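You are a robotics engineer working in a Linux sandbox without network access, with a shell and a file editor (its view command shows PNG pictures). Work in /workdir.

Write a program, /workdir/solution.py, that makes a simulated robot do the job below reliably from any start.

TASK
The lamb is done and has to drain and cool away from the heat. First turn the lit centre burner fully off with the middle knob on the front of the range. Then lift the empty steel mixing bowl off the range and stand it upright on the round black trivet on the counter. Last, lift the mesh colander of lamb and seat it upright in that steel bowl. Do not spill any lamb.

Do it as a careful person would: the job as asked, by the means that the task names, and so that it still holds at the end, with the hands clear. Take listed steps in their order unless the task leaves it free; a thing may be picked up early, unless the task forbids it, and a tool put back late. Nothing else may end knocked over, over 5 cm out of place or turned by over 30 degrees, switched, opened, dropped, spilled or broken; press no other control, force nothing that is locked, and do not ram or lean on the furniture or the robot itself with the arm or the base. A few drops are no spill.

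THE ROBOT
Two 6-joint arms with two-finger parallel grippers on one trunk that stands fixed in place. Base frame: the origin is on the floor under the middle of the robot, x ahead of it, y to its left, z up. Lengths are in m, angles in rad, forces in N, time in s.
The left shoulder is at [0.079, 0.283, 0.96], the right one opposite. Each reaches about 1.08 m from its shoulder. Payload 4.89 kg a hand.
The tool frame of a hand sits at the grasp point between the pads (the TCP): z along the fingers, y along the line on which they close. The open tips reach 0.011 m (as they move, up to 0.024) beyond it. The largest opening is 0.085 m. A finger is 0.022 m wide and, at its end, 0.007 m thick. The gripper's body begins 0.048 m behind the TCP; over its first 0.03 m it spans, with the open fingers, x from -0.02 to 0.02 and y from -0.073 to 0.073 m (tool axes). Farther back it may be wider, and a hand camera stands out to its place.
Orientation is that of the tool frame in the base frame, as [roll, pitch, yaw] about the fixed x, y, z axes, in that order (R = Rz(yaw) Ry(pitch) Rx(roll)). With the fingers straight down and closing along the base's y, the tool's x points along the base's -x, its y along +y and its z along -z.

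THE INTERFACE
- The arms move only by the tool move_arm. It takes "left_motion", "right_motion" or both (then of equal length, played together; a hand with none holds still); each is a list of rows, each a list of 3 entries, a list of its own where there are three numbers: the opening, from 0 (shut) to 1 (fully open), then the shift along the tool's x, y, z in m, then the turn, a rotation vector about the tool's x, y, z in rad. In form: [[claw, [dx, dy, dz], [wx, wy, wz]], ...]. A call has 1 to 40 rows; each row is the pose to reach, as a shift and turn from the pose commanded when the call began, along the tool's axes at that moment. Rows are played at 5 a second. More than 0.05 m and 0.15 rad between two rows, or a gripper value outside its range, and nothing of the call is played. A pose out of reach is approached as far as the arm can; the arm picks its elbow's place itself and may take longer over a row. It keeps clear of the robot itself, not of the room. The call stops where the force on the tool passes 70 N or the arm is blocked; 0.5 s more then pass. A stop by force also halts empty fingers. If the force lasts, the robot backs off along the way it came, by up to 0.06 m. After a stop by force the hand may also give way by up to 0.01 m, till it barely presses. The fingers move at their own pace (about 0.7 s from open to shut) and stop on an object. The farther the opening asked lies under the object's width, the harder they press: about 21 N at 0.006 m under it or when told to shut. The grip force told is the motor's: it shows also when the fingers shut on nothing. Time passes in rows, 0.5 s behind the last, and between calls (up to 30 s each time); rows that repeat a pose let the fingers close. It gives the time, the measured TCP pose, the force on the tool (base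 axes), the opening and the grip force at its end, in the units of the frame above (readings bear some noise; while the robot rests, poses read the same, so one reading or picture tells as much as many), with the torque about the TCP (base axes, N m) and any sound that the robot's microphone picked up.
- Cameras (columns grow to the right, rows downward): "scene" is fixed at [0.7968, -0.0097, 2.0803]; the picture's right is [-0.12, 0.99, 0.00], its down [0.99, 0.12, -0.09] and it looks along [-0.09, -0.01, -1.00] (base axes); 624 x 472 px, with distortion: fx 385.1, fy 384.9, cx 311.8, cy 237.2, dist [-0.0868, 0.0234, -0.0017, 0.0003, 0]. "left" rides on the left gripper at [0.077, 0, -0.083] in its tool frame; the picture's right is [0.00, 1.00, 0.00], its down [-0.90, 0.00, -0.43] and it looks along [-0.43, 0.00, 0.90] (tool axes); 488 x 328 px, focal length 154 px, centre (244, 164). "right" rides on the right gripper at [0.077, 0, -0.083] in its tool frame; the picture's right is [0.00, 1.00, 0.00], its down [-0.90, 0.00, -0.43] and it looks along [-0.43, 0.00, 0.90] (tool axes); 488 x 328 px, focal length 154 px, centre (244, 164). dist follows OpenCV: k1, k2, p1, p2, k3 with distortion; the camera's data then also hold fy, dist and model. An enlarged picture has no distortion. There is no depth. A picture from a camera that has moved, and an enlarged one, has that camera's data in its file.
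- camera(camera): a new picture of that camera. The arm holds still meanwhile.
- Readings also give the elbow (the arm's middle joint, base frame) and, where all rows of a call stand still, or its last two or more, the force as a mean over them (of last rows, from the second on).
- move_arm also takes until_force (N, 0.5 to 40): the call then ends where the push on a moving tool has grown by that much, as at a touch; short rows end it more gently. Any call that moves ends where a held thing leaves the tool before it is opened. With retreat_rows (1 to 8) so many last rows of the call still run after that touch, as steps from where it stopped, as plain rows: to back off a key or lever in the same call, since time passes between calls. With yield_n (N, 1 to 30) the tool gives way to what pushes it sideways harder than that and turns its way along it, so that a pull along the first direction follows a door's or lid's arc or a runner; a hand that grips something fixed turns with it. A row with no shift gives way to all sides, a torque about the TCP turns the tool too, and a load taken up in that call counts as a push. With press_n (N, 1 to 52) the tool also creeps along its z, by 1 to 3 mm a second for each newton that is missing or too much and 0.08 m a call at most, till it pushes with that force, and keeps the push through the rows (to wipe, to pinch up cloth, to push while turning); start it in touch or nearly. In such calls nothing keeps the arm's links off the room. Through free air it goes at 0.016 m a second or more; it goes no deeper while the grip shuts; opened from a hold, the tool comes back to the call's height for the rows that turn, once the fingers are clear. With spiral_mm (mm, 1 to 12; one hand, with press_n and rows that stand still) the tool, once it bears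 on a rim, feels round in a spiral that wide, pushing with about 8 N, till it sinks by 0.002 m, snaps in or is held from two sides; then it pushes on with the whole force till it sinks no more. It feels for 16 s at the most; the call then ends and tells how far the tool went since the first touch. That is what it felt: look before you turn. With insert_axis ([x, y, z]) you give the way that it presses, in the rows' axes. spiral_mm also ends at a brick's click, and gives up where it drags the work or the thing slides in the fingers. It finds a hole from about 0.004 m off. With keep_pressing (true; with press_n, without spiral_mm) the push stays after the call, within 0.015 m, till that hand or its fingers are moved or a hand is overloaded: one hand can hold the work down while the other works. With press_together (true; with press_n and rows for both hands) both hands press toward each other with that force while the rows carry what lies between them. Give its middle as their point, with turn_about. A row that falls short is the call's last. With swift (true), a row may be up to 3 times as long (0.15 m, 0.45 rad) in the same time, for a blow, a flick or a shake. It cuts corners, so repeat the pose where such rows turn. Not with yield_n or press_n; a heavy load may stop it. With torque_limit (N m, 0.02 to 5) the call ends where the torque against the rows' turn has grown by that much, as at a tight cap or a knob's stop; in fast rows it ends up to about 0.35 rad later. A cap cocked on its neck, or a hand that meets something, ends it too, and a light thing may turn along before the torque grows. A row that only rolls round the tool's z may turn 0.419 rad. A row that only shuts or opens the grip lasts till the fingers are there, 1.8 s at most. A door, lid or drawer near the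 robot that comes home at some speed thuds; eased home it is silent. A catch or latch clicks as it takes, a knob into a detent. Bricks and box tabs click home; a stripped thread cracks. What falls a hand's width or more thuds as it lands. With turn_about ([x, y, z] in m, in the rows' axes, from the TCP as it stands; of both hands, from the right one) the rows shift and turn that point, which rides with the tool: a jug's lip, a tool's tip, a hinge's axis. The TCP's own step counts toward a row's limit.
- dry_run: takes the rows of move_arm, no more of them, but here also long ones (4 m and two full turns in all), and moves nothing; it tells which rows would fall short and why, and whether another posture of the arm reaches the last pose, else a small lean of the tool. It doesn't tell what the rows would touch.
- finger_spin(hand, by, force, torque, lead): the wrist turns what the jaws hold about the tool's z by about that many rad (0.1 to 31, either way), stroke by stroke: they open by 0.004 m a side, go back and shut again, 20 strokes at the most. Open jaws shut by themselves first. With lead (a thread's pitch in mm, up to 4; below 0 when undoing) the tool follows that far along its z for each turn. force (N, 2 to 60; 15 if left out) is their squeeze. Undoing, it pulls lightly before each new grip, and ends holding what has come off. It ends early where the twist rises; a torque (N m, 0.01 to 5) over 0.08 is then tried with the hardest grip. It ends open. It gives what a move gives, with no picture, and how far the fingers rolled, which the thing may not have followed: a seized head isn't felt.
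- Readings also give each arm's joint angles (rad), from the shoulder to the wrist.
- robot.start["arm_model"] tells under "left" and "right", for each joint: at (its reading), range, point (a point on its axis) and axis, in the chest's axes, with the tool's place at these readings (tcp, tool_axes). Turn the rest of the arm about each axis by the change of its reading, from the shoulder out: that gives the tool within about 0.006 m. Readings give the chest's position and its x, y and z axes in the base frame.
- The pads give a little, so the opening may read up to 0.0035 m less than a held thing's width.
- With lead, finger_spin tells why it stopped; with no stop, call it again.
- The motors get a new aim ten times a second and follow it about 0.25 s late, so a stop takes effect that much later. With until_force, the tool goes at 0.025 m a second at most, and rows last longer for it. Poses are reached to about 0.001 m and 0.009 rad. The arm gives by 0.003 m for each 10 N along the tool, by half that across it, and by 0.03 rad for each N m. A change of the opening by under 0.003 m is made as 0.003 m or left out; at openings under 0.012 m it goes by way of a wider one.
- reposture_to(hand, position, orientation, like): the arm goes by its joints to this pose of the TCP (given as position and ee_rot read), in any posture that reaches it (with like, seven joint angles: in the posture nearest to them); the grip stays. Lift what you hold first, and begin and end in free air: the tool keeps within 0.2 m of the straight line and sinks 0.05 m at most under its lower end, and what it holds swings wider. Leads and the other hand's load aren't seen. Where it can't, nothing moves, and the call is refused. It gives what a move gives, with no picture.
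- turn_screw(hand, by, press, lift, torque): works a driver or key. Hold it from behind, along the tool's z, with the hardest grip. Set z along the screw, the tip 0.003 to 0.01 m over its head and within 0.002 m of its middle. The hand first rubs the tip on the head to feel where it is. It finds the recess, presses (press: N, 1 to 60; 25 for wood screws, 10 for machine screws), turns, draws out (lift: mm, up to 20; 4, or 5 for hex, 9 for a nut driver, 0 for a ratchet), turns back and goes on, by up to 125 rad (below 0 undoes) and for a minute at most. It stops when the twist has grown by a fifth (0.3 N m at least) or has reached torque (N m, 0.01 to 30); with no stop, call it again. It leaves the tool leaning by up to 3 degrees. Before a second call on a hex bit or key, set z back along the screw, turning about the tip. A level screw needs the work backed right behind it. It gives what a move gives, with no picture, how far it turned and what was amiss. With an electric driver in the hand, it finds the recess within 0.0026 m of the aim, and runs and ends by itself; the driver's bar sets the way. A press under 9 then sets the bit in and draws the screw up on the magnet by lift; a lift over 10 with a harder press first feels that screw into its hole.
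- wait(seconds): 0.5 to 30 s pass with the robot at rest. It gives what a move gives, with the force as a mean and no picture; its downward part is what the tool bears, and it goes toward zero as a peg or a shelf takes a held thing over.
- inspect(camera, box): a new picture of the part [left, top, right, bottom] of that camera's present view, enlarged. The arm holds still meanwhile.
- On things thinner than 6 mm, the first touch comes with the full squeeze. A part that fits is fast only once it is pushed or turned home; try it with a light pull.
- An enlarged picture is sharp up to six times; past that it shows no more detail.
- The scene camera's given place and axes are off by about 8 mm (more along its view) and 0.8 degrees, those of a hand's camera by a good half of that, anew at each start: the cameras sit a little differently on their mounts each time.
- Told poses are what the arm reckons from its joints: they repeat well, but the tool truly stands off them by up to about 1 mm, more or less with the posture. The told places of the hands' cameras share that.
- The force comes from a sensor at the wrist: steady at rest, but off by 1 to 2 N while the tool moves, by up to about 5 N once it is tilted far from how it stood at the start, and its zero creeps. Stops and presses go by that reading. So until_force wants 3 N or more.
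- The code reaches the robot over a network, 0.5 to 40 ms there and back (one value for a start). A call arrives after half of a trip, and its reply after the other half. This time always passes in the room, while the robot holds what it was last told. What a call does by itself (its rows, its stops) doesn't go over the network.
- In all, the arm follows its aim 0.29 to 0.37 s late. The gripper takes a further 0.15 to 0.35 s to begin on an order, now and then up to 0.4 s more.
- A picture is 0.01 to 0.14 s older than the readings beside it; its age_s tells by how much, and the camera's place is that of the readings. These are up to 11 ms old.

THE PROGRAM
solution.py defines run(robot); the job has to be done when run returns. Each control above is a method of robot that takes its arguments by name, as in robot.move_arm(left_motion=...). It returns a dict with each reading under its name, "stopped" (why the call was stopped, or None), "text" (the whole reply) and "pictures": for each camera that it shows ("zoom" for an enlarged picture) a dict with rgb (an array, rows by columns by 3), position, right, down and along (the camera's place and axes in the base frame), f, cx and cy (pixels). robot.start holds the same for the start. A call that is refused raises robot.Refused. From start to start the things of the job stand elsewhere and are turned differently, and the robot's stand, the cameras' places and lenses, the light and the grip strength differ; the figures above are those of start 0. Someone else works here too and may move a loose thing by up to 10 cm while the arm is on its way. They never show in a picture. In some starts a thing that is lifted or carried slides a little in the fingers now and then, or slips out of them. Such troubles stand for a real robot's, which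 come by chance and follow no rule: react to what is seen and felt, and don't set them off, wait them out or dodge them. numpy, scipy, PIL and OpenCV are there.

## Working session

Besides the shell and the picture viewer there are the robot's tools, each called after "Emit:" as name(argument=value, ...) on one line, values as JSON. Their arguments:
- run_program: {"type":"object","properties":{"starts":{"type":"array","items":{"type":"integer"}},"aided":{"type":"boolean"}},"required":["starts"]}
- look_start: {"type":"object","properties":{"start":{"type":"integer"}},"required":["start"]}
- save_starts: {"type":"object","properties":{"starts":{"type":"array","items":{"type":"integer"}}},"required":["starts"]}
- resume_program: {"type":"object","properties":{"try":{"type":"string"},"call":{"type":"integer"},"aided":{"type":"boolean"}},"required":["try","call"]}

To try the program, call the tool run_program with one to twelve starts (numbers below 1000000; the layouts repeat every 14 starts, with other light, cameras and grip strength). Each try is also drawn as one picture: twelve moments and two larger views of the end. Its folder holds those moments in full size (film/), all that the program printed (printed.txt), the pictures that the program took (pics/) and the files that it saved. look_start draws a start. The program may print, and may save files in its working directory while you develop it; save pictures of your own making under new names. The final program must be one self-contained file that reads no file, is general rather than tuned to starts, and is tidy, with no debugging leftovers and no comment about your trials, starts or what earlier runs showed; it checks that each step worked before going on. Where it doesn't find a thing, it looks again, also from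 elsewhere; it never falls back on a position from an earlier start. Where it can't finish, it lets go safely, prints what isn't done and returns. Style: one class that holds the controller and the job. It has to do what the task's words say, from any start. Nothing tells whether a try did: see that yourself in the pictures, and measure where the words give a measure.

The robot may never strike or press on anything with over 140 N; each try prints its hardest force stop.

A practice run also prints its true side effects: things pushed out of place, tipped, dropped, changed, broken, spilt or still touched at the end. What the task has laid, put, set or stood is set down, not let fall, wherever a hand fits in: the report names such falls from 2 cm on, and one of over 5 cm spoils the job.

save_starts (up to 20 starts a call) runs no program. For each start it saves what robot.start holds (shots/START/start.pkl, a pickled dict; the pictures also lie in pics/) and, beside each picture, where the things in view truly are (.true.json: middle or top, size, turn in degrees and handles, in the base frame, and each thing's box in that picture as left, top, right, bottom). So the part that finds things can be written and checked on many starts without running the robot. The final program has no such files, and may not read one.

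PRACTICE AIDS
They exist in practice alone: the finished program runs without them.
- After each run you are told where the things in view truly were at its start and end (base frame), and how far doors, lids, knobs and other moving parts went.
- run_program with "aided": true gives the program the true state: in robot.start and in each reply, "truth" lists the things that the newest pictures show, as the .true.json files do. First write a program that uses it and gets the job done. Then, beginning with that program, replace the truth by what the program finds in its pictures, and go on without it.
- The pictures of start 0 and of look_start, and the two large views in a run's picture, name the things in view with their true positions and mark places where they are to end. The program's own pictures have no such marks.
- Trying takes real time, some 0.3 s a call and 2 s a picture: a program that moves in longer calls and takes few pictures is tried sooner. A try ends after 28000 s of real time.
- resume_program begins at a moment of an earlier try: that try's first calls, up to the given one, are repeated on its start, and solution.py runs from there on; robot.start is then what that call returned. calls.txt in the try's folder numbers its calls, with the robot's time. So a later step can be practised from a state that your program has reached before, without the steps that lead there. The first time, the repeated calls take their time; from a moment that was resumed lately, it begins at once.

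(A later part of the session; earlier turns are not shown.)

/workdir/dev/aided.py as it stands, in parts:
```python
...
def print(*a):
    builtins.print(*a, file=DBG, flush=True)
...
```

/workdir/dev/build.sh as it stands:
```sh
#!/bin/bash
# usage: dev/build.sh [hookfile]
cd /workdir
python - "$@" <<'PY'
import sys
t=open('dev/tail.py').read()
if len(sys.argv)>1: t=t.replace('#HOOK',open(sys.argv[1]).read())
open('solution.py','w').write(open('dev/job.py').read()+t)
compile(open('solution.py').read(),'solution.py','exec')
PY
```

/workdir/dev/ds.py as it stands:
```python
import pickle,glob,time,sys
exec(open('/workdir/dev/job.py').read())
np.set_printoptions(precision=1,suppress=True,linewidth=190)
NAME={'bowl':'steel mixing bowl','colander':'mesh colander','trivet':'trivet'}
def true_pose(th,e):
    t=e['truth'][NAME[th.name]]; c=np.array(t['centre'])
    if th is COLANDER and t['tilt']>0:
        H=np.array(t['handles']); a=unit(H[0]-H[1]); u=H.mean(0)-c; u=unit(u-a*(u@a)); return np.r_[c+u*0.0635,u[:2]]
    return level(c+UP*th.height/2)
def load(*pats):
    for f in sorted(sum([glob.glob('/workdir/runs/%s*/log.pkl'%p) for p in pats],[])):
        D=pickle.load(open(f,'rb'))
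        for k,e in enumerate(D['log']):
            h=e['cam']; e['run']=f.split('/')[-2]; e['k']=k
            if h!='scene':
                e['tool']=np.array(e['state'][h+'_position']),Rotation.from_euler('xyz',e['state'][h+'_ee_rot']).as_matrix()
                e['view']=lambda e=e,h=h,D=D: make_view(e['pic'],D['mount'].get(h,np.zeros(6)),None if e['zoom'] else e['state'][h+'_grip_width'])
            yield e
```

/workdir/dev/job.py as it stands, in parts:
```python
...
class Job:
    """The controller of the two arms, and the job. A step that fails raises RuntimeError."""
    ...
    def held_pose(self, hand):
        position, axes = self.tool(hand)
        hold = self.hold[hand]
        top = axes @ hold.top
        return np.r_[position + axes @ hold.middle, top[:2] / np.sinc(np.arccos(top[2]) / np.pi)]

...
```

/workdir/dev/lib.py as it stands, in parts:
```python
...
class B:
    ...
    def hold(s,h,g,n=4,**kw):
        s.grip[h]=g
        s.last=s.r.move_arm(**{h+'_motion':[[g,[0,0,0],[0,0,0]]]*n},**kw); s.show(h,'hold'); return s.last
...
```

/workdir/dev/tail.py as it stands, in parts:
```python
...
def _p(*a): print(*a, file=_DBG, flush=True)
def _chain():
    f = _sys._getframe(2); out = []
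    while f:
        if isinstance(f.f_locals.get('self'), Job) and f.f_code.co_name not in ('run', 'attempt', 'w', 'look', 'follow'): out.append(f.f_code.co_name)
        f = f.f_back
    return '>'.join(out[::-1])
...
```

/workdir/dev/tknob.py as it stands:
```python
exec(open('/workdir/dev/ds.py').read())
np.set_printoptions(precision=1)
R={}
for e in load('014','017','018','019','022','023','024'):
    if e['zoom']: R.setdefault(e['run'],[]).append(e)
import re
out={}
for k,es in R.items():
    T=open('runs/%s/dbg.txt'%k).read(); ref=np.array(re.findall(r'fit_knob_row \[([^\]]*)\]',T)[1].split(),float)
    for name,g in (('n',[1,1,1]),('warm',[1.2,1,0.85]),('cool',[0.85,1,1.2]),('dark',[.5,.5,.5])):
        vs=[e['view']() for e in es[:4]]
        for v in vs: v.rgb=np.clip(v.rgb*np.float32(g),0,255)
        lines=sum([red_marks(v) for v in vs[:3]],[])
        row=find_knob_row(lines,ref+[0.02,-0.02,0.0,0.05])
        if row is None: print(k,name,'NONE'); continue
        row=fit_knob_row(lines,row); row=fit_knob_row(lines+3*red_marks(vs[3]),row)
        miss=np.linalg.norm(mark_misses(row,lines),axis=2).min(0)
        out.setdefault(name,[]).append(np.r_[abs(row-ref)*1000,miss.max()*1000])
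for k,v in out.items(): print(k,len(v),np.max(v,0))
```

```bash
cd /workdir && python - <<'EOF'
import pickle
sc={30000:('bowl',1),30001:('bowl',2),30002:('bowl',3),30003:('bowl',4),30004:('colander',1),30005:('colander',2),30006:('colander','low'),30007:('colander','redo'),30008:('colander',3),30009:('bowl','redo'),30010:('colander','top'),30011:('colander',6)}
M={round(float(pickle.load(open('shots/%d/start.pkl'%k,'rb'))['pictures']['scene']['position'][0]),4):v for k,v in sc.items()}
open('dev/h_drop.py','w').write('_M=%r\n'%M+'''
_cnt={}; _done=[]
def _case(self): return _M[round(float(self.robot.start['pictures']['scene']['position'][0]),4)]
def _drop(self,hand):
    _done.append(1); print('DROP',_case(self),self.held_pose(hand)); _p('DROP')
    self.robot.move_arm(**{hand+'_motion':[[0.3,[0,0,0],[0,0,0]]]*5})
    self.robot.move_arm(**{hand+'_motion':[[0.3,[0,0,-0.03],[0,0,0]]]*2+[[0.0,[0,0,-0.03],[0,0,0]]]*4})
_watch=Job.watch
def watch(self,hand):
    n=self.hold[hand].thing.name; _cnt[n]=_cnt.get(n,0)+1
    if not _done and _case(self)==(n,_cnt[n]): _drop(self,hand)
    if not _done and _case(self)==(n,'low') and 'lower' in _chain(): _drop(self,hand)
    return _watch(self,hand)
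Job.watch=watch
_lower=Job.lower
def lower(self,hand,goal):
    if not _done and _case(self)==(self.hold[hand].thing.name,'top'): _drop(self,hand)
    return _lower(self,hand,goal)
Job.lower=lower
_del=Job.deliver
def deliver(self,hand,base):
    n=self.hold[hand].thing.name
    _del(self,hand,base)
    if not _done and _case(self)==(n,'redo'): _done.append(1); raise RuntimeError('FORCED redo '+n)
Job.deliver=deliver
''')
EOF
dev/build.sh dev/h_drop.py
```

```text
(no output)
```

Emit:
run_program(starts=[30000,30001,30002,30003,30004,30005,30006,30007], aided=true)

```text
start 30000: the program ran to its end; ended at 286 s after 208 calls; force stops 0; side effects: none; picture: runs/029_start30000/film.png
truly, at the start (base frame, m): centre burner knob middle [0.647, -0.294, 0.832], turned to 90.0 degrees (shut 0.0, open 165.0); steel mixing bowl middle [0.615, -0.574, 0.99], turned -135.0 degrees; trivet middle [0.221, -0.789, 0.929], turned 135.0 degrees; mesh colander middle [0.926, -0.249, 1.009], turned -135.0 degrees; bowl top [0.615, -0.574, 0.949], turned -135.0 degrees; oven dial middle [0.418, -0.524, 0.832], turned to 0.0 degrees (shut 0.0, open 260.0); back right burner knob middle [0.478, -0.463, 0.832], turned to 0.0 degrees (shut 0.0, open 165.0); wooden spatula middle [0.675, -0.4, 0.949], turned 39.0 degrees; large burner cap middle [0.624, -0.594, 0.908], turned -135.0 degrees; front right burner knob middle [0.538, -0.403, 0.832], turned to 0.0 degrees (shut 0.0, open 165.0)
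truly, at the end (base frame, m): centre burner knob middle [0.647, -0.294, 0.832], turned to -0.0 degrees (shut 0.0, open 165.0); steel mixing bowl middle [0.223, -0.787, 0.983], turned -136.0 degrees; mesh colander middle [0.222, -0.789, 1.006], turned -131.0 degrees; bowl top [0.223, -0.787, 0.942], turned -136.0 degrees; wooden spatula middle [0.675, -0.4, 0.949], turned 39.0 degrees; oven dial middle [0.418, -0.524, 0.832], turned to 0.0 degrees (shut 0.0, open 260.0); large burner cap middle [0.624, -0.594, 0.908], turned -135.0 degrees; back right burner knob middle [0.478, -0.463, 0.832], turned to 0.0 degrees (shut 0.0, open 165.0)
truly, parts that move: centre burner knob turns from 0 (shut) to 165 (open) degrees: 90 at the start, -0 to 90 on the way, -0 at the end; oven dial turns from 0 (shut) to 260 (open) degrees: 0 at the start, 0 to 0 on the way, 0 at the end; back right burner knob turns from 0 (shut) to 165 (open) degrees: 0 at the start, 0 to 0 on the way, 0 at the end; front right burner knob turns from 0 (shut) to 165 (open) degrees: 0 at the start, 0 to 0 on the way, 0 at the end; front left burner knob turns from 0 (shut) to 165 (open) degrees: 0 at the start, 0 to 0 on the way, 0 at the end; back left burner knob turns from 0 (shut) to 165 (open) degrees: 0 at the start, 0 to 0 on the way, 0 at the end; oven light knob turns from 0 (shut) to 90 (open) degrees: 0 at the start, 0 to 0 on the way, 0 at the end; oven door turns from 0 (shut) to 88 (open) degrees: -0 at the start, -0 to -0 on the way, -0 at the end
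DROP ('bowl', 1) [ 0.6178 -0.5764  1.0486 -0.0095 -0.0382]
Setback: the bowl did not come up well in the grip
Done: the burner is off, and the colander sits in the bowl on the trivet.

start 30001: the program ran to its end; ended at 383 s after 271 calls; force stops 0; side effects: trivet was pushed out of place; picture: runs/029_start30001/film.png
truly, at the start (base frame, m): centre burner knob middle [0.715, 0.25, 0.832], turned to 90.0 degrees (shut 0.0, open 165.0); steel mixing bowl middle [0.891, 0.029, 0.99], turned -90.0 degrees; trivet middle [0.733, -0.412, 0.929], turned 21.0 degrees; mesh colander middle [0.881, 0.479, 1.009], turned -90.0 degrees; bowl top [0.891, 0.029, 0.949], turned -90.0 degrees; wooden spatula middle [0.81, 0.194, 0.949], turned 84.0 degrees
truly, at the end (base frame, m): centre burner knob middle [0.715, 0.25, 0.832], turned to -0.0 degrees (shut 0.0, open 165.0); steel mixing bowl middle [0.708, -0.512, 0.983], turned -68.0 degrees; trivet middle [0.709, -0.511, 0.929], turned 22.0 degrees; mesh colander middle [0.71, -0.512, 1.006], turned -106.0 degrees; bowl top [0.708, -0.512, 0.942], turned -68.0 degrees
truly, parts that move: centre burner knob turns from 0 (shut) to 165 (open) degrees: 90 at the start, -0 to 90 on the way, -0 at the end; back left burner knob turns from 0 (shut) to 165 (open) degrees: 0 at the start, 0 to 0 on the way, 0 at the end; front left burner knob turns from 0 (shut) to 165 (open) degrees: 0 at the start, 0 to 0 on the way, 0 at the end; oven light knob turns from 0 (shut) to 90 (open) degrees: 0 at the start, 0 to 0 on the way, 0 at the end; front right burner knob turns from 0 (shut) to 165 (open) degrees: 0 at the start, 0 to 0 on the way, 0 at the end; back right burner knob turns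 from 0 (shut) to 165 (open) degrees: 0 at the start, 0 to 0 on the way, 0 at the end; oven dial turns from 0 (shut) to 260 (open) degrees: 0 at the start, 0 to 0 on the way, 0 at the end; oven door turns from 0 (shut) to 88 (open) degrees: -0 at the start, -0 to -0 on the way, -0 at the end
DROP ('bowl', 2) [ 0.8718  0.0244  1.0836 -0.0194 -0.0075]
Setback: the right arm fell short
While clearing the right hand: the right arm fell short
While clearing the right hand: the right arm fell short
While clearing the right hand: the right arm fell short
Done: the burner is off, and the colander sits in the bowl on the trivet.

start 30002: the program ran to its end; ended at 292 s after 208 calls; force stops 0; side effects: none; picture: runs/029_start30002/film.png
truly, at the start (base frame, m): centre burner knob middle [0.716, 0.2, 0.832], turned to 90.0 degrees (shut 0.0, open 165.0); steel mixing bowl middle [0.891, -0.022, 0.99], turned -90.0 degrees; trivet middle [0.739, -0.41, 0.929], turned -165.0 degrees; mesh colander middle [0.881, 0.429, 1.009], turned -90.0 degrees; bowl top [0.891, -0.022, 0.949], turned -90.0 degrees; wooden spatula middle [0.81, 0.144, 0.949], turned 84.0 degrees; front left burner knob middle [0.716, 0.355, 0.832], turned to 0.0 degrees (shut 0.0, open 165.0)
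truly, at the end (base frame, m): centre burner knob middle [0.716, 0.2, 0.832], turned to -0.0 degrees (shut 0.0, open 165.0); steel mixing bowl middle [0.741, -0.404, 0.983], turned -85.0 degrees; trivet middle [0.739, -0.41, 0.929], turned -165.0 degrees; mesh colander middle [0.725, -0.407, 1.006], turned -107.0 degrees; bowl top [0.741, -0.404, 0.942], turned -85.0 degrees
truly, parts that move: centre burner knob turns from 0 (shut) to 165 (open) degrees: 90 at the start, -0 to 90 on the way, -0 at the end; front left burner knob turns from 0 (shut) to 165 (open) degrees: 0 at the start, 0 to 0 on the way, 0 at the end; back left burner knob turns from 0 (shut) to 165 (open) degrees: 0 at the start, 0 to 0 on the way, 0 at the end; oven light knob turns from 0 (shut) to 90 (open) degrees: 0 at the start, 0 to 0 on the way, 0 at the end; front right burner knob turns from 0 (shut) to 165 (open) degrees: 0 at the start, 0 to 0 on the way, 0 at the end; back right burner knob turns from 0 (shut) to 165 (open) degrees: 0 at the start, 0 to 0 on the way, 0 at the end; oven dial turns from 0 (shut) to 260 (open) degrees: 0 at the start, 0 to 0 on the way, 0 at the end; oven door turns from 0 (shut) to 88 (open) degrees: -0 at the start, -0 to -0 on the way, -0 at the end
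DROP ('bowl', 3) [ 0.7998 -0.2202  1.0841 -0.0033 -0.0179]
Done: the burner is off, and the colander sits in the bowl on the trivet.

start 30003: the program ran to its end; ended at 434 s after 305 calls; force stops 0; side effects: none; picture: runs/029_start30003/film.png
truly, at the start (base frame, m): centre burner knob middle [0.765, 0.2, 0.832], turned to 90.0 degrees (shut 0.0, open 165.0); steel mixing bowl middle [0.941, -0.021, 0.99], turned -90.0 degrees; trivet middle [0.819, -0.437, 0.929], turned 76.0 degrees; mesh colander middle [0.931, 0.429, 1.009], turned -90.0 degrees; bowl top [0.941, -0.021, 0.949], turned -90.0 degrees; front left burner knob middle [0.765, 0.355, 0.832], turned to 0.0 degrees (shut 0.0, open 165.0); back left burner knob middle [0.765, 0.44, 0.832], turned to 0.0 degrees (shut 0.0, open 165.0); oven light knob middle [0.765, 0.525, 0.832], turned to 0.0 degrees (shut 0.0, open 90.0); wooden spatula middle [0.86, 0.144, 0.949], turned 84.0 degrees
truly, at the end (base frame, m): centre burner knob middle [0.765, 0.2, 0.832], turned to -0.0 degrees (shut 0.0, open 165.0); steel mixing bowl middle [0.828, -0.433, 0.983], turned -91.0 degrees; trivet middle [0.819, -0.437, 0.929], turned 76.0 degrees; mesh colander middle [0.811, -0.434, 1.006], turned -104.0 degrees; bowl top [0.828, -0.433, 0.942], turned -91.0 degrees
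truly, parts that move: centre burner knob turns from 0 (shut) to 165 (open) degrees: 90 at the start, -0 to 90 on the way, -0 at the end; front left burner knob turns from 0 (shut) to 165 (open) degrees: 0 at the start, 0 to 0 on the way, 0 at the end; back left burner knob turns from 0 (shut) to 165 (open) degrees: 0 at the start, 0 to 0 on the way, 0 at the end; oven light knob turns from 0 (shut) to 90 (open) degrees: 0 at the start, 0 to 0 on the way, 0 at the end; front right burner knob turns from 0 (shut) to 165 (open) degrees: 0 at the start, 0 to 0 on the way, 0 at the end; back right burner knob turns from 0 (shut) to 165 (open) degrees: 0 at the start, 0 to 0 on the way, 0 at the end; oven dial turns from 0 (shut) to 260 (open) degrees: 0 at the start, 0 to 0 on the way, 0 at the end; oven door turns from 0 (shut) to 88 (open) degrees: -0 at the start, -0 to -0 on the way, -0 at the end
Setback: the bowl has slid too far toward the fingertips
DROP ('bowl', 4) [ 0.9267 -0.0111  1.0522 -0.0177 -0.0108]
Setback: the bowl did not come up well in the grip
Setback: the bowl has slid too far toward the fingertips
Done: the burner is off, and the colander sits in the bowl on the trivet.

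start 30004: the program ran to its end; ended at 329 s after 234 calls; force stops 0; side effects: none; picture: runs/029_start30004/film.png
truly, at the start (base frame, m): centre burner knob middle [0.715, 0.2, 0.832], turned to 90.0 degrees (shut 0.0, open 165.0); steel mixing bowl middle [0.891, -0.021, 0.99], turned -90.0 degrees; trivet middle [0.754, -0.382, 0.929], turned 37.0 degrees; mesh colander middle [0.881, 0.429, 1.009], turned -90.0 degrees; bowl top [0.891, -0.021, 0.949], turned -90.0 degrees; front left burner knob middle [0.715, 0.355, 0.832], turned to 0.0 degrees (shut 0.0, open 165.0); wooden spatula middle [0.81, 0.144, 0.949], turned 84.0 degrees; back left burner knob middle [0.715, 0.44, 0.832], turned to 0.0 degrees (shut 0.0, open 165.0); oven light knob middle [0.715, 0.525, 0.832], turned to 0.0 degrees (shut 0.0, open 90.0); oven dial middle [0.715, -0.125, 0.832], turned to 0.0 degrees (shut 0.0, open 260.0); large burner cap middle [0.911, 0.429, 0.908], turned -90.0 degrees
truly, at the end (base frame, m): centre burner knob middle [0.715, 0.2, 0.832], turned to -0.0 degrees (shut 0.0, open 165.0); steel mixing bowl middle [0.755, -0.385, 0.983], turned -92.0 degrees; trivet middle [0.754, -0.382, 0.929], turned 37.0 degrees; mesh colander middle [0.757, -0.387, 1.006], turned -122.0 degrees; bowl top [0.755, -0.385, 0.942], turned -92.0 degrees
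truly, parts that move: centre burner knob turns from 0 (shut) to 165 (open) degrees: 90 at the start, -0 to 90 on the way, -0 at the end; front left burner knob turns from 0 (shut) to 165 (open) degrees: 0 at the start, 0 to 0 on the way, 0 at the end; back left burner knob turns from 0 (shut) to 165 (open) degrees: 0 at the start, 0 to 0 on the way, 0 at the end; oven light knob turns from 0 (shut) to 90 (open) degrees: 0 at the start, 0 to 0 on the way, 0 at the end; oven dial turns from 0 (shut) to 260 (open) degrees: 0 at the start, 0 to 0 on the way, 0 at the end; front right burner knob turns from 0 (shut) to 165 (open) degrees: 0 at the start, 0 to 0 on the way, 0 at the end; back right burner knob turns from 0 (shut) to 165 (open) degrees: 0 at the start, 0 to 0 on the way, 0 at the end; oven door turns from 0 (shut) to 88 (open) degrees: -0 at the start, -0 to -0 on the way, -0 at the end
DROP ('colander', 1) [ 0.8739  0.4223  1.088  -0.047  -0.012 ]
Setback: the colander did not come up well in the grip
Done: the burner is off, and the colander sits in the bowl on the trivet.

start 30005: the program ran to its end; ended at 326 s after 231 calls; force stops 0; side effects: none; picture: runs/029_start30005/film.png
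truly, at the start (base frame, m): centre burner knob middle [0.766, 0.2, 0.832], turned to 90.0 degrees (shut 0.0, open 165.0); steel mixing bowl middle [0.941, -0.022, 0.99], turned -90.0 degrees; trivet middle [0.781, -0.436, 0.929], turned 150.0 degrees; mesh colander middle [0.931, 0.429, 1.009], turned -90.0 degrees; bowl top [0.941, -0.022, 0.949], turned -90.0 degrees; wooden spatula middle [0.86, 0.144, 0.949], turned 84.0 degrees; front left burner knob middle [0.766, 0.355, 0.832], turned to 0.0 degrees (shut 0.0, open 165.0); back left burner knob middle [0.766, 0.44, 0.832], turned to 0.0 degrees (shut 0.0, open 165.0); oven light knob middle [0.766, 0.525, 0.832], turned to 0.0 degrees (shut 0.0, open 90.0)
truly, at the end (base frame, m): centre burner knob middle [0.766, 0.2, 0.832], turned to -0.0 degrees (shut 0.0, open 165.0); steel mixing bowl middle [0.785, -0.435, 0.983], turned -91.0 degrees; trivet middle [0.781, -0.436, 0.929], turned 150.0 degrees; mesh colander middle [0.782, -0.436, 1.006], turned -112.0 degrees; bowl top [0.785, -0.435, 0.942], turned -91.0 degrees
truly, parts that move: centre burner knob turns from 0 (shut) to 165 (open) degrees: 90 at the start, -0 to 90.5 on the way, -0 at the end; front left burner knob turns from 0 (shut) to 165 (open) degrees: 0 at the start, 0 to 0 on the way, 0 at the end; back left burner knob turns from 0 (shut) to 165 (open) degrees: 0 at the start, 0 to 0 on the way, 0 at the end; oven light knob turns from 0 (shut) to 90 (open) degrees: 0 at the start, 0 to 0 on the way, 0 at the end; front right burner knob turns from 0 (shut) to 165 (open) degrees: 0 at the start, 0 to 0 on the way, 0 at the end; back right burner knob turns from 0 (shut) to 165 (open) degrees: 0 at the start, 0 to 0 on the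 way, 0 at the end; oven dial turns from 0 (shut) to 260 (open) degrees: 0 at the start, 0 to 0 on the way, 0 at the end; oven door turns from 0 (shut) to 88 (open) degrees: -0 at the start, -0 to -0 on the way, -0 at the end
DROP ('colander', 2) [ 0.9082  0.4262  1.1723 -0.0132 -0.0011]
Setback: the colander slipped out of the fingers
Done: the burner is off, and the colander sits in the bowl on the trivet.

start 30006: the program ran to its end; ended at 438 s after 296 calls; force stops 0; side effects: none; picture: runs/029_start30006/film.png
truly, at the start (base frame, m): centre burner knob middle [0.715, 0.2, 0.832], turned to 90.0 degrees (shut 0.0, open 165.0); steel mixing bowl middle [0.891, -0.021, 0.99], turned -90.0 degrees; trivet middle [0.711, -0.379, 0.929], turned -94.0 degrees; mesh colander middle [0.881, 0.429, 1.009], turned -90.0 degrees; bowl top [0.891, -0.021, 0.949], turned -90.0 degrees; wooden spatula middle [0.81, 0.144, 0.949], turned 84.0 degrees
truly, at the end (base frame, m): centre burner knob middle [0.715, 0.2, 0.832], turned to -0.0 degrees (shut 0.0, open 165.0); steel mixing bowl middle [0.725, -0.362, 0.983], turned -78.0 degrees; trivet middle [0.711, -0.379, 0.929], turned -94.0 degrees; mesh colander middle [0.709, -0.357, 1.006], turned -96.0 degrees; bowl top [0.725, -0.362, 0.942], turned -78.0 degrees
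truly, parts that move: centre burner knob turns from 0 (shut) to 165 (open) degrees: 90 at the start, -0 to 90 on the way, -0 at the end; back left burner knob turns from 0 (shut) to 165 (open) degrees: 0 at the start, 0 to 0 on the way, 0 at the end; front left burner knob turns from 0 (shut) to 165 (open) degrees: 0 at the start, 0 to 0 on the way, 0 at the end; oven light knob turns from 0 (shut) to 90 (open) degrees: 0 at the start, 0 to 0 on the way, 0 at the end; front right burner knob turns from 0 (shut) to 165 (open) degrees: 0 at the start, 0 to 0 on the way, 0 at the end; back right burner knob turns from 0 (shut) to 165 (open) degrees: 0 at the start, 0 to 0 on the way, 0 at the end; oven dial turns from 0 (shut) to 260 (open) degrees: 0 at the start, 0 to 0 on the way, 0 at the end; oven door turns from 0 (shut) to 88 (open) degrees: -0 at the start, -0 to -0 on the way, -0 at the end
DROP ('colander', 'low') [ 0.7137 -0.3819  1.0853 -0.0214 -0.0301]
Setback: the colander does not stand well on the bowl
Setback: the colander did not come up well in the grip
Setback: the fingers did not close well on the colander
Setback: the fingers did not close well on the colander
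Setback: the fingers did not close well on the colander
Not done: seating the colander in the bowl

start 30007: the program ran to its end; ended at 334 s after 226 calls; force stops 0; side effects: none; picture: runs/029_start30007/film.png
truly, at the start (base frame, m): centre burner knob middle [0.715, 0.25, 0.832], turned to 90.0 degrees (shut 0.0, open 165.0); steel mixing bowl middle [0.891, 0.029, 0.99], turned -90.0 degrees; trivet middle [0.73, -0.298, 0.929], turned -180.0 degrees; mesh colander middle [0.881, 0.479, 1.009], turned -90.0 degrees; bowl top [0.891, 0.029, 0.949], turned -90.0 degrees
truly, at the end (base frame, m): centre burner knob middle [0.715, 0.25, 0.832], turned to -0.0 degrees (shut 0.0, open 165.0); steel mixing bowl middle [0.727, -0.293, 0.983], turned -90.0 degrees; trivet middle [0.73, -0.298, 0.929], turned -180.0 degrees; mesh colander middle [0.73, -0.293, 1.006], turned -94.0 degrees; bowl top [0.727, -0.293, 0.942], turned -90.0 degrees
truly, parts that move: centre burner knob turns from 0 (shut) to 165 (open) degrees: 90 at the start, -0 to 90 on the way, -0 at the end; back left burner knob turns from 0 (shut) to 165 (open) degrees: 0 at the start, 0 to 0 on the way, 0 at the end; front left burner knob turns from 0 (shut) to 165 (open) degrees: 0 at the start, 0 to 0 on the way, 0 at the end; oven light knob turns from 0 (shut) to 90 (open) degrees: 0 at the start, 0 to 0 on the way, 0 at the end; front right burner knob turns from 0 (shut) to 165 (open) degrees: 0 at the start, 0 to 0 on the way, 0 at the end; back right burner knob turns from 0 (shut) to 165 (open) degrees: 0 at the start, 0 to 0 on the way, 0 at the end; oven dial turns from 0 (shut) to 260 (open) degrees: 0 at the start, 0 to 0 on the way,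 0 at the end; oven door turns from 0 (shut) to 88 (open) degrees: -0 at the start, -0 to -0 on the way, -0 at the end
Setback: FORCED redo colander
Setback: the fingers met the colander too early
Setback: the fingers met the colander too early
Setback: the fingers met the colander too early
Setback: the fingers met the colander too early
Not done: seating the colander in the bowl
```

```bash
cd /workdir && sed -n '/stand_bowl>sight/,/seat_colander/p' runs/029_start30001/dbg.txt | cut -c1-220 | head -90
```

```text
#90 t=126.3 pic 23 right stand_bowl>sight
     find_rim trivet n=1 [ 0.733  -0.4129  0.938 ] lean 0.0 ERR [ 0.  -0.9  0. ] (tilt 0) score 0.87
     find_near trivet [ 0.733  -0.4129  0.938 ] lean 0.0 ERR [ 0.  -0.9  0. ] (tilt 0) score 0.87
#93 t=131.0 pic 24 right stand_bowl>pick>sight
     find_rim bowl n=1 [0.888  0.0297 1.0343] lean 0.0 ERR [-3.   0.7 -0.2] (tilt 0) score 0.87
     find_near bowl [0.8882 0.0296 1.0341] lean 0.0 ERR [-2.8  0.6 -0.4] (tilt 0) score 0.87
#96 t=134.1 pic 25 right stand_bowl>pick>sight
     find_rim bowl n=1 [0.8915 0.0267 1.0338] lean 0.0 ERR [ 0.5 -2.3 -0.7] (tilt 0) score 0.81
     find_near bowl [0.8893 0.0272 1.0345] lean 0.0 ERR [-1.7 -1.8 -0. ] (tilt 0) score 0.81
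#102 t=143.2 pic 26 right stand_bowl>pick
     fit_held bowl [0.8919 0.0253 1.0346] lean 1.4 ERR [ 3.  -1.3  0.1] (tilt 1) score 0.81; believed score 0.39 shift [  3.  -2.   0. -23.  -9.]
     pick right bowl ease 0.46 bearing 0 roll 1 end 0 w 0.0092 empty -0.8
#105 t=145.8 pic 27 right stand_bowl>lift>watch>watch
     fit_held bowl [0.8906 0.0255 1.0492] lean 1.0 ERR [ 1.3 -1.2  0.7] (tilt 1) score 0.83; believed score 0.80 shift [-1.  1.  1.  4.  1.]
     watch right F [1.6, 1.2, -5.3] T [-0.18, 0.42, -0.06] w 0.0092 g 37.6 -> [0.8919 0.0245 1.0485] lean 1.2 ERR [ 2.8 -2.2  0. ] (tilt 1)
DROP
#110 t=153.8 pic 28 right stand_bowl>lift>watch>watch
     fit_held bowl [0.8518 0.0021 1.0983] lean 4.5 ERR [-15.3 -25.3  54. ] (tilt 13) score 0.49; believed score -0.04 shift [ -2. -22. -13. 106.  48.]
     watch right F [2.0, 0.7, -0.7] T [-0.09, -0.28, -0.02] w 0.0112 g 39.2 -> [0.8518 0.0021 1.0983] lean 4.5 ERR [-15.3 -25.3  54. ] (tilt 13)
#113 t=158.1 pic 29 right stand_bowl>deliver>deliver>travel>watch>watch
     fit_held bowl [ 0.7872 -0.2118  1.0877] lean 2.1 ERR [-15.8 -44.1  63.2] (tilt 15) score 0.33; believed score 0.28 shift [-4. -5.  3. 17. 24.]
     watch right F [1.8, 0.4, -0.7] T [0.02, -0.25, -0.3] w 0.0105 g 38.5 -> [ 0.7916 -0.2066  1.0848] lean 0.5 ERR [-10.7 -37.8  60.3] (tilt 15)
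#116 t=162.3 pic 30 right stand_bowl>deliver>deliver>travel>watch>watch
     fit_held bowl [ 0.7339 -0.4171  1.0892] lean 2.5 ERR [ -0.6 -60.9  62.8] (tilt 16) score 0.37; believed score 0.21 shift [-1. -7.  2. -5. 45.]
     watch right F [2.4, 5.3, 2.9] T [0.1, -0.48, 0.39] w 0.0100 g 38.5 -> [ 0.7346 -0.4097  1.0874] lean 0.4 ERR [ -0.1 -51.6  60.9] (tilt 16)
     find_rim trivet n=1 None
#119 t=166.4 pic 31 right stand_bowl>deliver>deliver>travel>watch>watch
     fit_held bowl [ 0.7839 -0.2762  1.0862] lean 1.9 ERR [-11.4 -44.7  65.8] (tilt 14) score 0.34; believed score 0.28 shift [-5. -8.  6.  7. 25.]
     watch right F [0.2, -0.5, 1.6] T [-0.12, -0.51, -0.17] w 0.0105 g 38.9 -> [ 0.7887 -0.2685  1.0801] lean 0.5 ERR [ -6.3 -35.8  59.6] (tilt 14)
#122 t=170.0 pic 32 right stand_bowl>deliver>deliver>travel>watch>watch
     fit_held bowl [ 0.8342 -0.1085  1.0824] lean 2.2 ERR [-17.5  40.1  33.9] (tilt 18) score 0.53; believed score 0.13 shift [-2. 11. -2. 38.  2.]
     watch right F [-0.1, -1.9, 2.5] T [-0.11, -0.36, -0.35] w 0.0112 g 38.6 -> [ 0.8342 -0.1085  1.0824] lean 2.2 ERR [-17.5  40.1  33.9] (tilt 18)
#125 t=173.7 pic 33 right stand_bowl>deliver>deliver>travel>watch>watch
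     fit_held bowl [0.8867 0.0206 1.0802] lean 4.9 ERR [-15.4  33.3  30.8] (tilt 19) score 0.58; believed score 0.35 shift [-1. -8. -2. 30. 48.]
     watch right F [0.5, -1.1, 1.0] T [-0.06, -0.33, -0.22] w 0.0112 g 39.2 -> [0.8867 0.0206 1.0802] lean 4.9 ERR [-15.4  33.3  30.8] (tilt 19)
#126 t=173.7 pic 34 scene stand_bowl>deliver>deliver>survey><genexpr>>overviews
     find_rim trivet n=1 [ 0.7226 -0.5186  0.9398] lean 0.0 ERR [13.6 -7.6  1.8] (tilt 0) score 0.71
#129 t=178.8 pic 35 right stand_bowl>deliver>deliver>travel>watch>watch
     fit_held bowl [ 0.8263 -0.1753  1.0815] lean 3.8 ERR [-28.5 -43.1  45.1] (tilt 8) score 0.52; believed score 0.00 shift [ -6. -18.  -4.  62.  20.]
     watch right F [0.7, 3.1, 0.8] T [-0.01, -0.31, 0.26] w 0.0105 g 38.8 -> [ 0.8263 -0.1753  1.0815] lean 3.8 ERR [-28.5 -43.1  45.1] (tilt 8)
#132 t=183.6 pic 36 right stand_bowl>deliver>deliver>travel>watch>watch
     fit_held bowl [ 0.7758 -0.3424  1.0802] lean 2.7 ERR [-17.3 -54.5  52.8] (tilt 12) score 0.43; believed score 0.32 shift [-2. -2. -2. 24. -8.]
     watch right F [1.9, 1.2, -1.4] T [-0.24, 0.46, -0.03] w 0.0095 g 39.1 -> [ 0.7773 -0.3401  1.0818] lean 1.5 ERR [-14.7 -52.5  54.3] (tilt 12)
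#135 t=187.7 pic 37 right stand_bowl>deliver>deliver>travel>watch>watch
     fit_held bowl [ 0.7207 -0.5289  1.085 ] lean 2.3 ERR [-17.7 -67.1  49.5] (tilt 10) score 0.40; believed score 0.12 shift [ -2. -11.  -1.  29.  29.]
     watch right F [1.8, 2.4, -0.3] T [0.06, -0.23, 0.18] w 0.0095 g 38.6 -> [ 0.7207 -0.5289  1.085 ] lean 2.3 ERR [-17.7 -67.1  49.5] (tilt 10)
     find_rim trivet n=1 [ 0.7104 -0.5104  0.938 ] lean 0.0 ERR [1.4 0.6 0. ] (tilt 0) score 0.78
#137 t=191.5 STOP stand_bowl>deliver>deliver>lower>lower>carry right stopped in row 2 (right hand): the force on the tool changed by as much as was asked; the commanded pose now lies on the row's line, as far along as th
     lower miss 0.0547 F [2.3, 2.1, -1.4]
#141 t=195.0 pic 38 right stand_bowl>deliver>deliver>travel>watch>watch
     fit_held bowl [ 0.7135 -0.5012  1.0519] lean 13.2 ERR [-20.6 -55.3  18.6] (tilt 8) score 0.53; believed score 0.02 shift [  3.   9. -32. 229. -33.]
     watch right F [1.8, 1.3, -1.3] T [-0.14, -0.01, -0.07] w 0.0092 g 39.0 -> [ 0.7135 -0.5012  1.0519] lean 13.2 ERR [-20.6 -55.3  18.6] (tilt 8)
     find_rim trivet n=1 [ 0.7021 -0.5111  0.938 ] lean 0.0 ERR [-6.9 -0.1  0. ] (tilt 0) score 0.44
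#143 t=198.6 STOP stand_bowl>deliver>deliver>lower>lower>carry right stopped in row 2 (right hand): the force on the tool changed by as much as was asked; the commanded pose now lies on the row's line, as far along as th
     lower miss 0.0196 F [3.2, 1.8, -0.6]
#158 t=221.7 pic 39 right stand_bowl>pick>sight
     find_rim bowl n=1 [ 0.7103 -0.4485  1.0337] lean 0.6 ERR [-13.1   9.5   6.2] (tilt 0) score 0.55
     find_near bowl [ 0.7227 -0.4551  1.0251] lean 0.0 ERR [-0.3  2.9 -2.4] (tilt 0) score 0.72
#161 t=224.8 pic 40 right stand_bowl>pick>sight
     find_rim bowl n=1 [ 0.7204 -0.4573  1.0278] lean 0.0 ERR [-2.6  0.7  0.3] (tilt 0) score 0.71
     find_near bowl [ 0.7204 -0.4573  1.0278] lean 0.0 ERR [-2.6  0.7  0.3] (tilt 0) score 0.71
#167 t=233.8 pic 41 right stand_bowl>pick
     fit_held bowl [ 0.7218 -0.4551  1.0269] lean 1.4 ERR [ 0.4 -0.  -0.6] (tilt 1) score 0.71; believed score 0.40 shift [  1.   2.  -1. -13.  21.]
     pick right bowl ease 0.41 bearing 0 roll -1 end 0 w 0.0088 empty -1.0
#170 t=236.3 pic 42 right stand_bowl>lift>watch>watch
     fit_held bowl [ 0.7197 -0.4553  1.0406] lean 1.5 ERR [-1.3 -1.4  0.1] (tilt 1) score 0.72; believed score 0.67 shift [-2. -1.  1.  5. -2.]
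     watch right F [1.6, 1.0, -4.9] T [-0.15, 0.49, -0.06] w 0.0088 g 36.4 -> [ 0.7216 -0.4541  1.0398] lean 1.6 ERR [ 0.8 -0.3 -0.7] (tilt 1)
#173 t=239.3 pic 43 right stand_bowl>lift>watch>watch
     fit_held bowl [ 0.7039 -0.455   1.0823] lean 2.1 ERR [ 3.5 -0.5 -3.1] (tilt 1) score 0.75; believed score 0.68 shift [ 2. -0. -2. -9.  5.]
     watch right F [2.0, 0.9, -4.9] T [-0.14, 0.54, -0.05] w 0.0088 g 36.8 -> [ 0.7017 -0.4547  1.0844] lean 1.6 ERR [ 0.9  0.1 -1.1] (tilt 1)
#176 t=242.0 pic 44 right stand_bowl>deliver>deliver>travel>watch>watch
     fit_held bowl [ 0.7054 -0.5111  1.0809] lean 2.1 ERR [ 5.4 -0.3 -3.5] (tilt 1) score 0.74; believed score 0.67 shift [  4.   0.  -2. -16.  -0.]
     watch right F [2.4, 1.4, -4.6] T [-0.2, 0.61, -0.1] w 0.0088 g 36.3 -> [ 0.7015 -0.5113  1.0834] lean 1.7 ERR [ 0.8 -0.6 -1. ] (tilt 1)
     find_rim trivet n=1 [ 0.7099 -0.5099  0.938 ] lean 0.0 ERR [0.9 1.1 0. ] (tilt 0) score 0.80
#180 t=247.0 pic 45 right stand_bowl>deliver>deliver>lower>lower>watch>watch
     fit_held bowl [ 0.7139 -0.5105  1.0399] lean 2.2 ERR [ 4.8  0.1 -2.6] (tilt 1) score 0.75; believed score 0.69 shift [  4.   0.  -2. -13.   5.]
     watch right F [2.7, 0.8, -4.1] T [-0.11, 0.68, -0.03] w 0.0088 g 36.9 -> [ 0.7103 -0.5107  1.0421] lean 1.7 ERR [ 0.6  0.  -0.3] (tilt 1)
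#182 t=250.6 STOP stand_bowl>deliver>deliver>lower>lower>move right stopped in row 9 (right hand): the force on the tool changed by as much as was asked; the commanded pose now lies on the row's line, as far along as the
     lower miss 0.0000 F [2.0, 0.6, -3.5]
#189 t=259.8 pic 46 right stand_bowl>deliver>deliver>sight
     find_rim bowl n=1 [ 0.7111 -0.5099  1.0247] lean 1.6 ERR [ 1.8  0.1 -2.8] (tilt 0) score 0.70
     find_near bowl [ 0.7105 -0.5105  1.0233] lean 0.0 ERR [ 0.5  0.5 -4.2] (tilt 0) score 0.65
#192 t=265.3 pic 47 scene seat_colander
```

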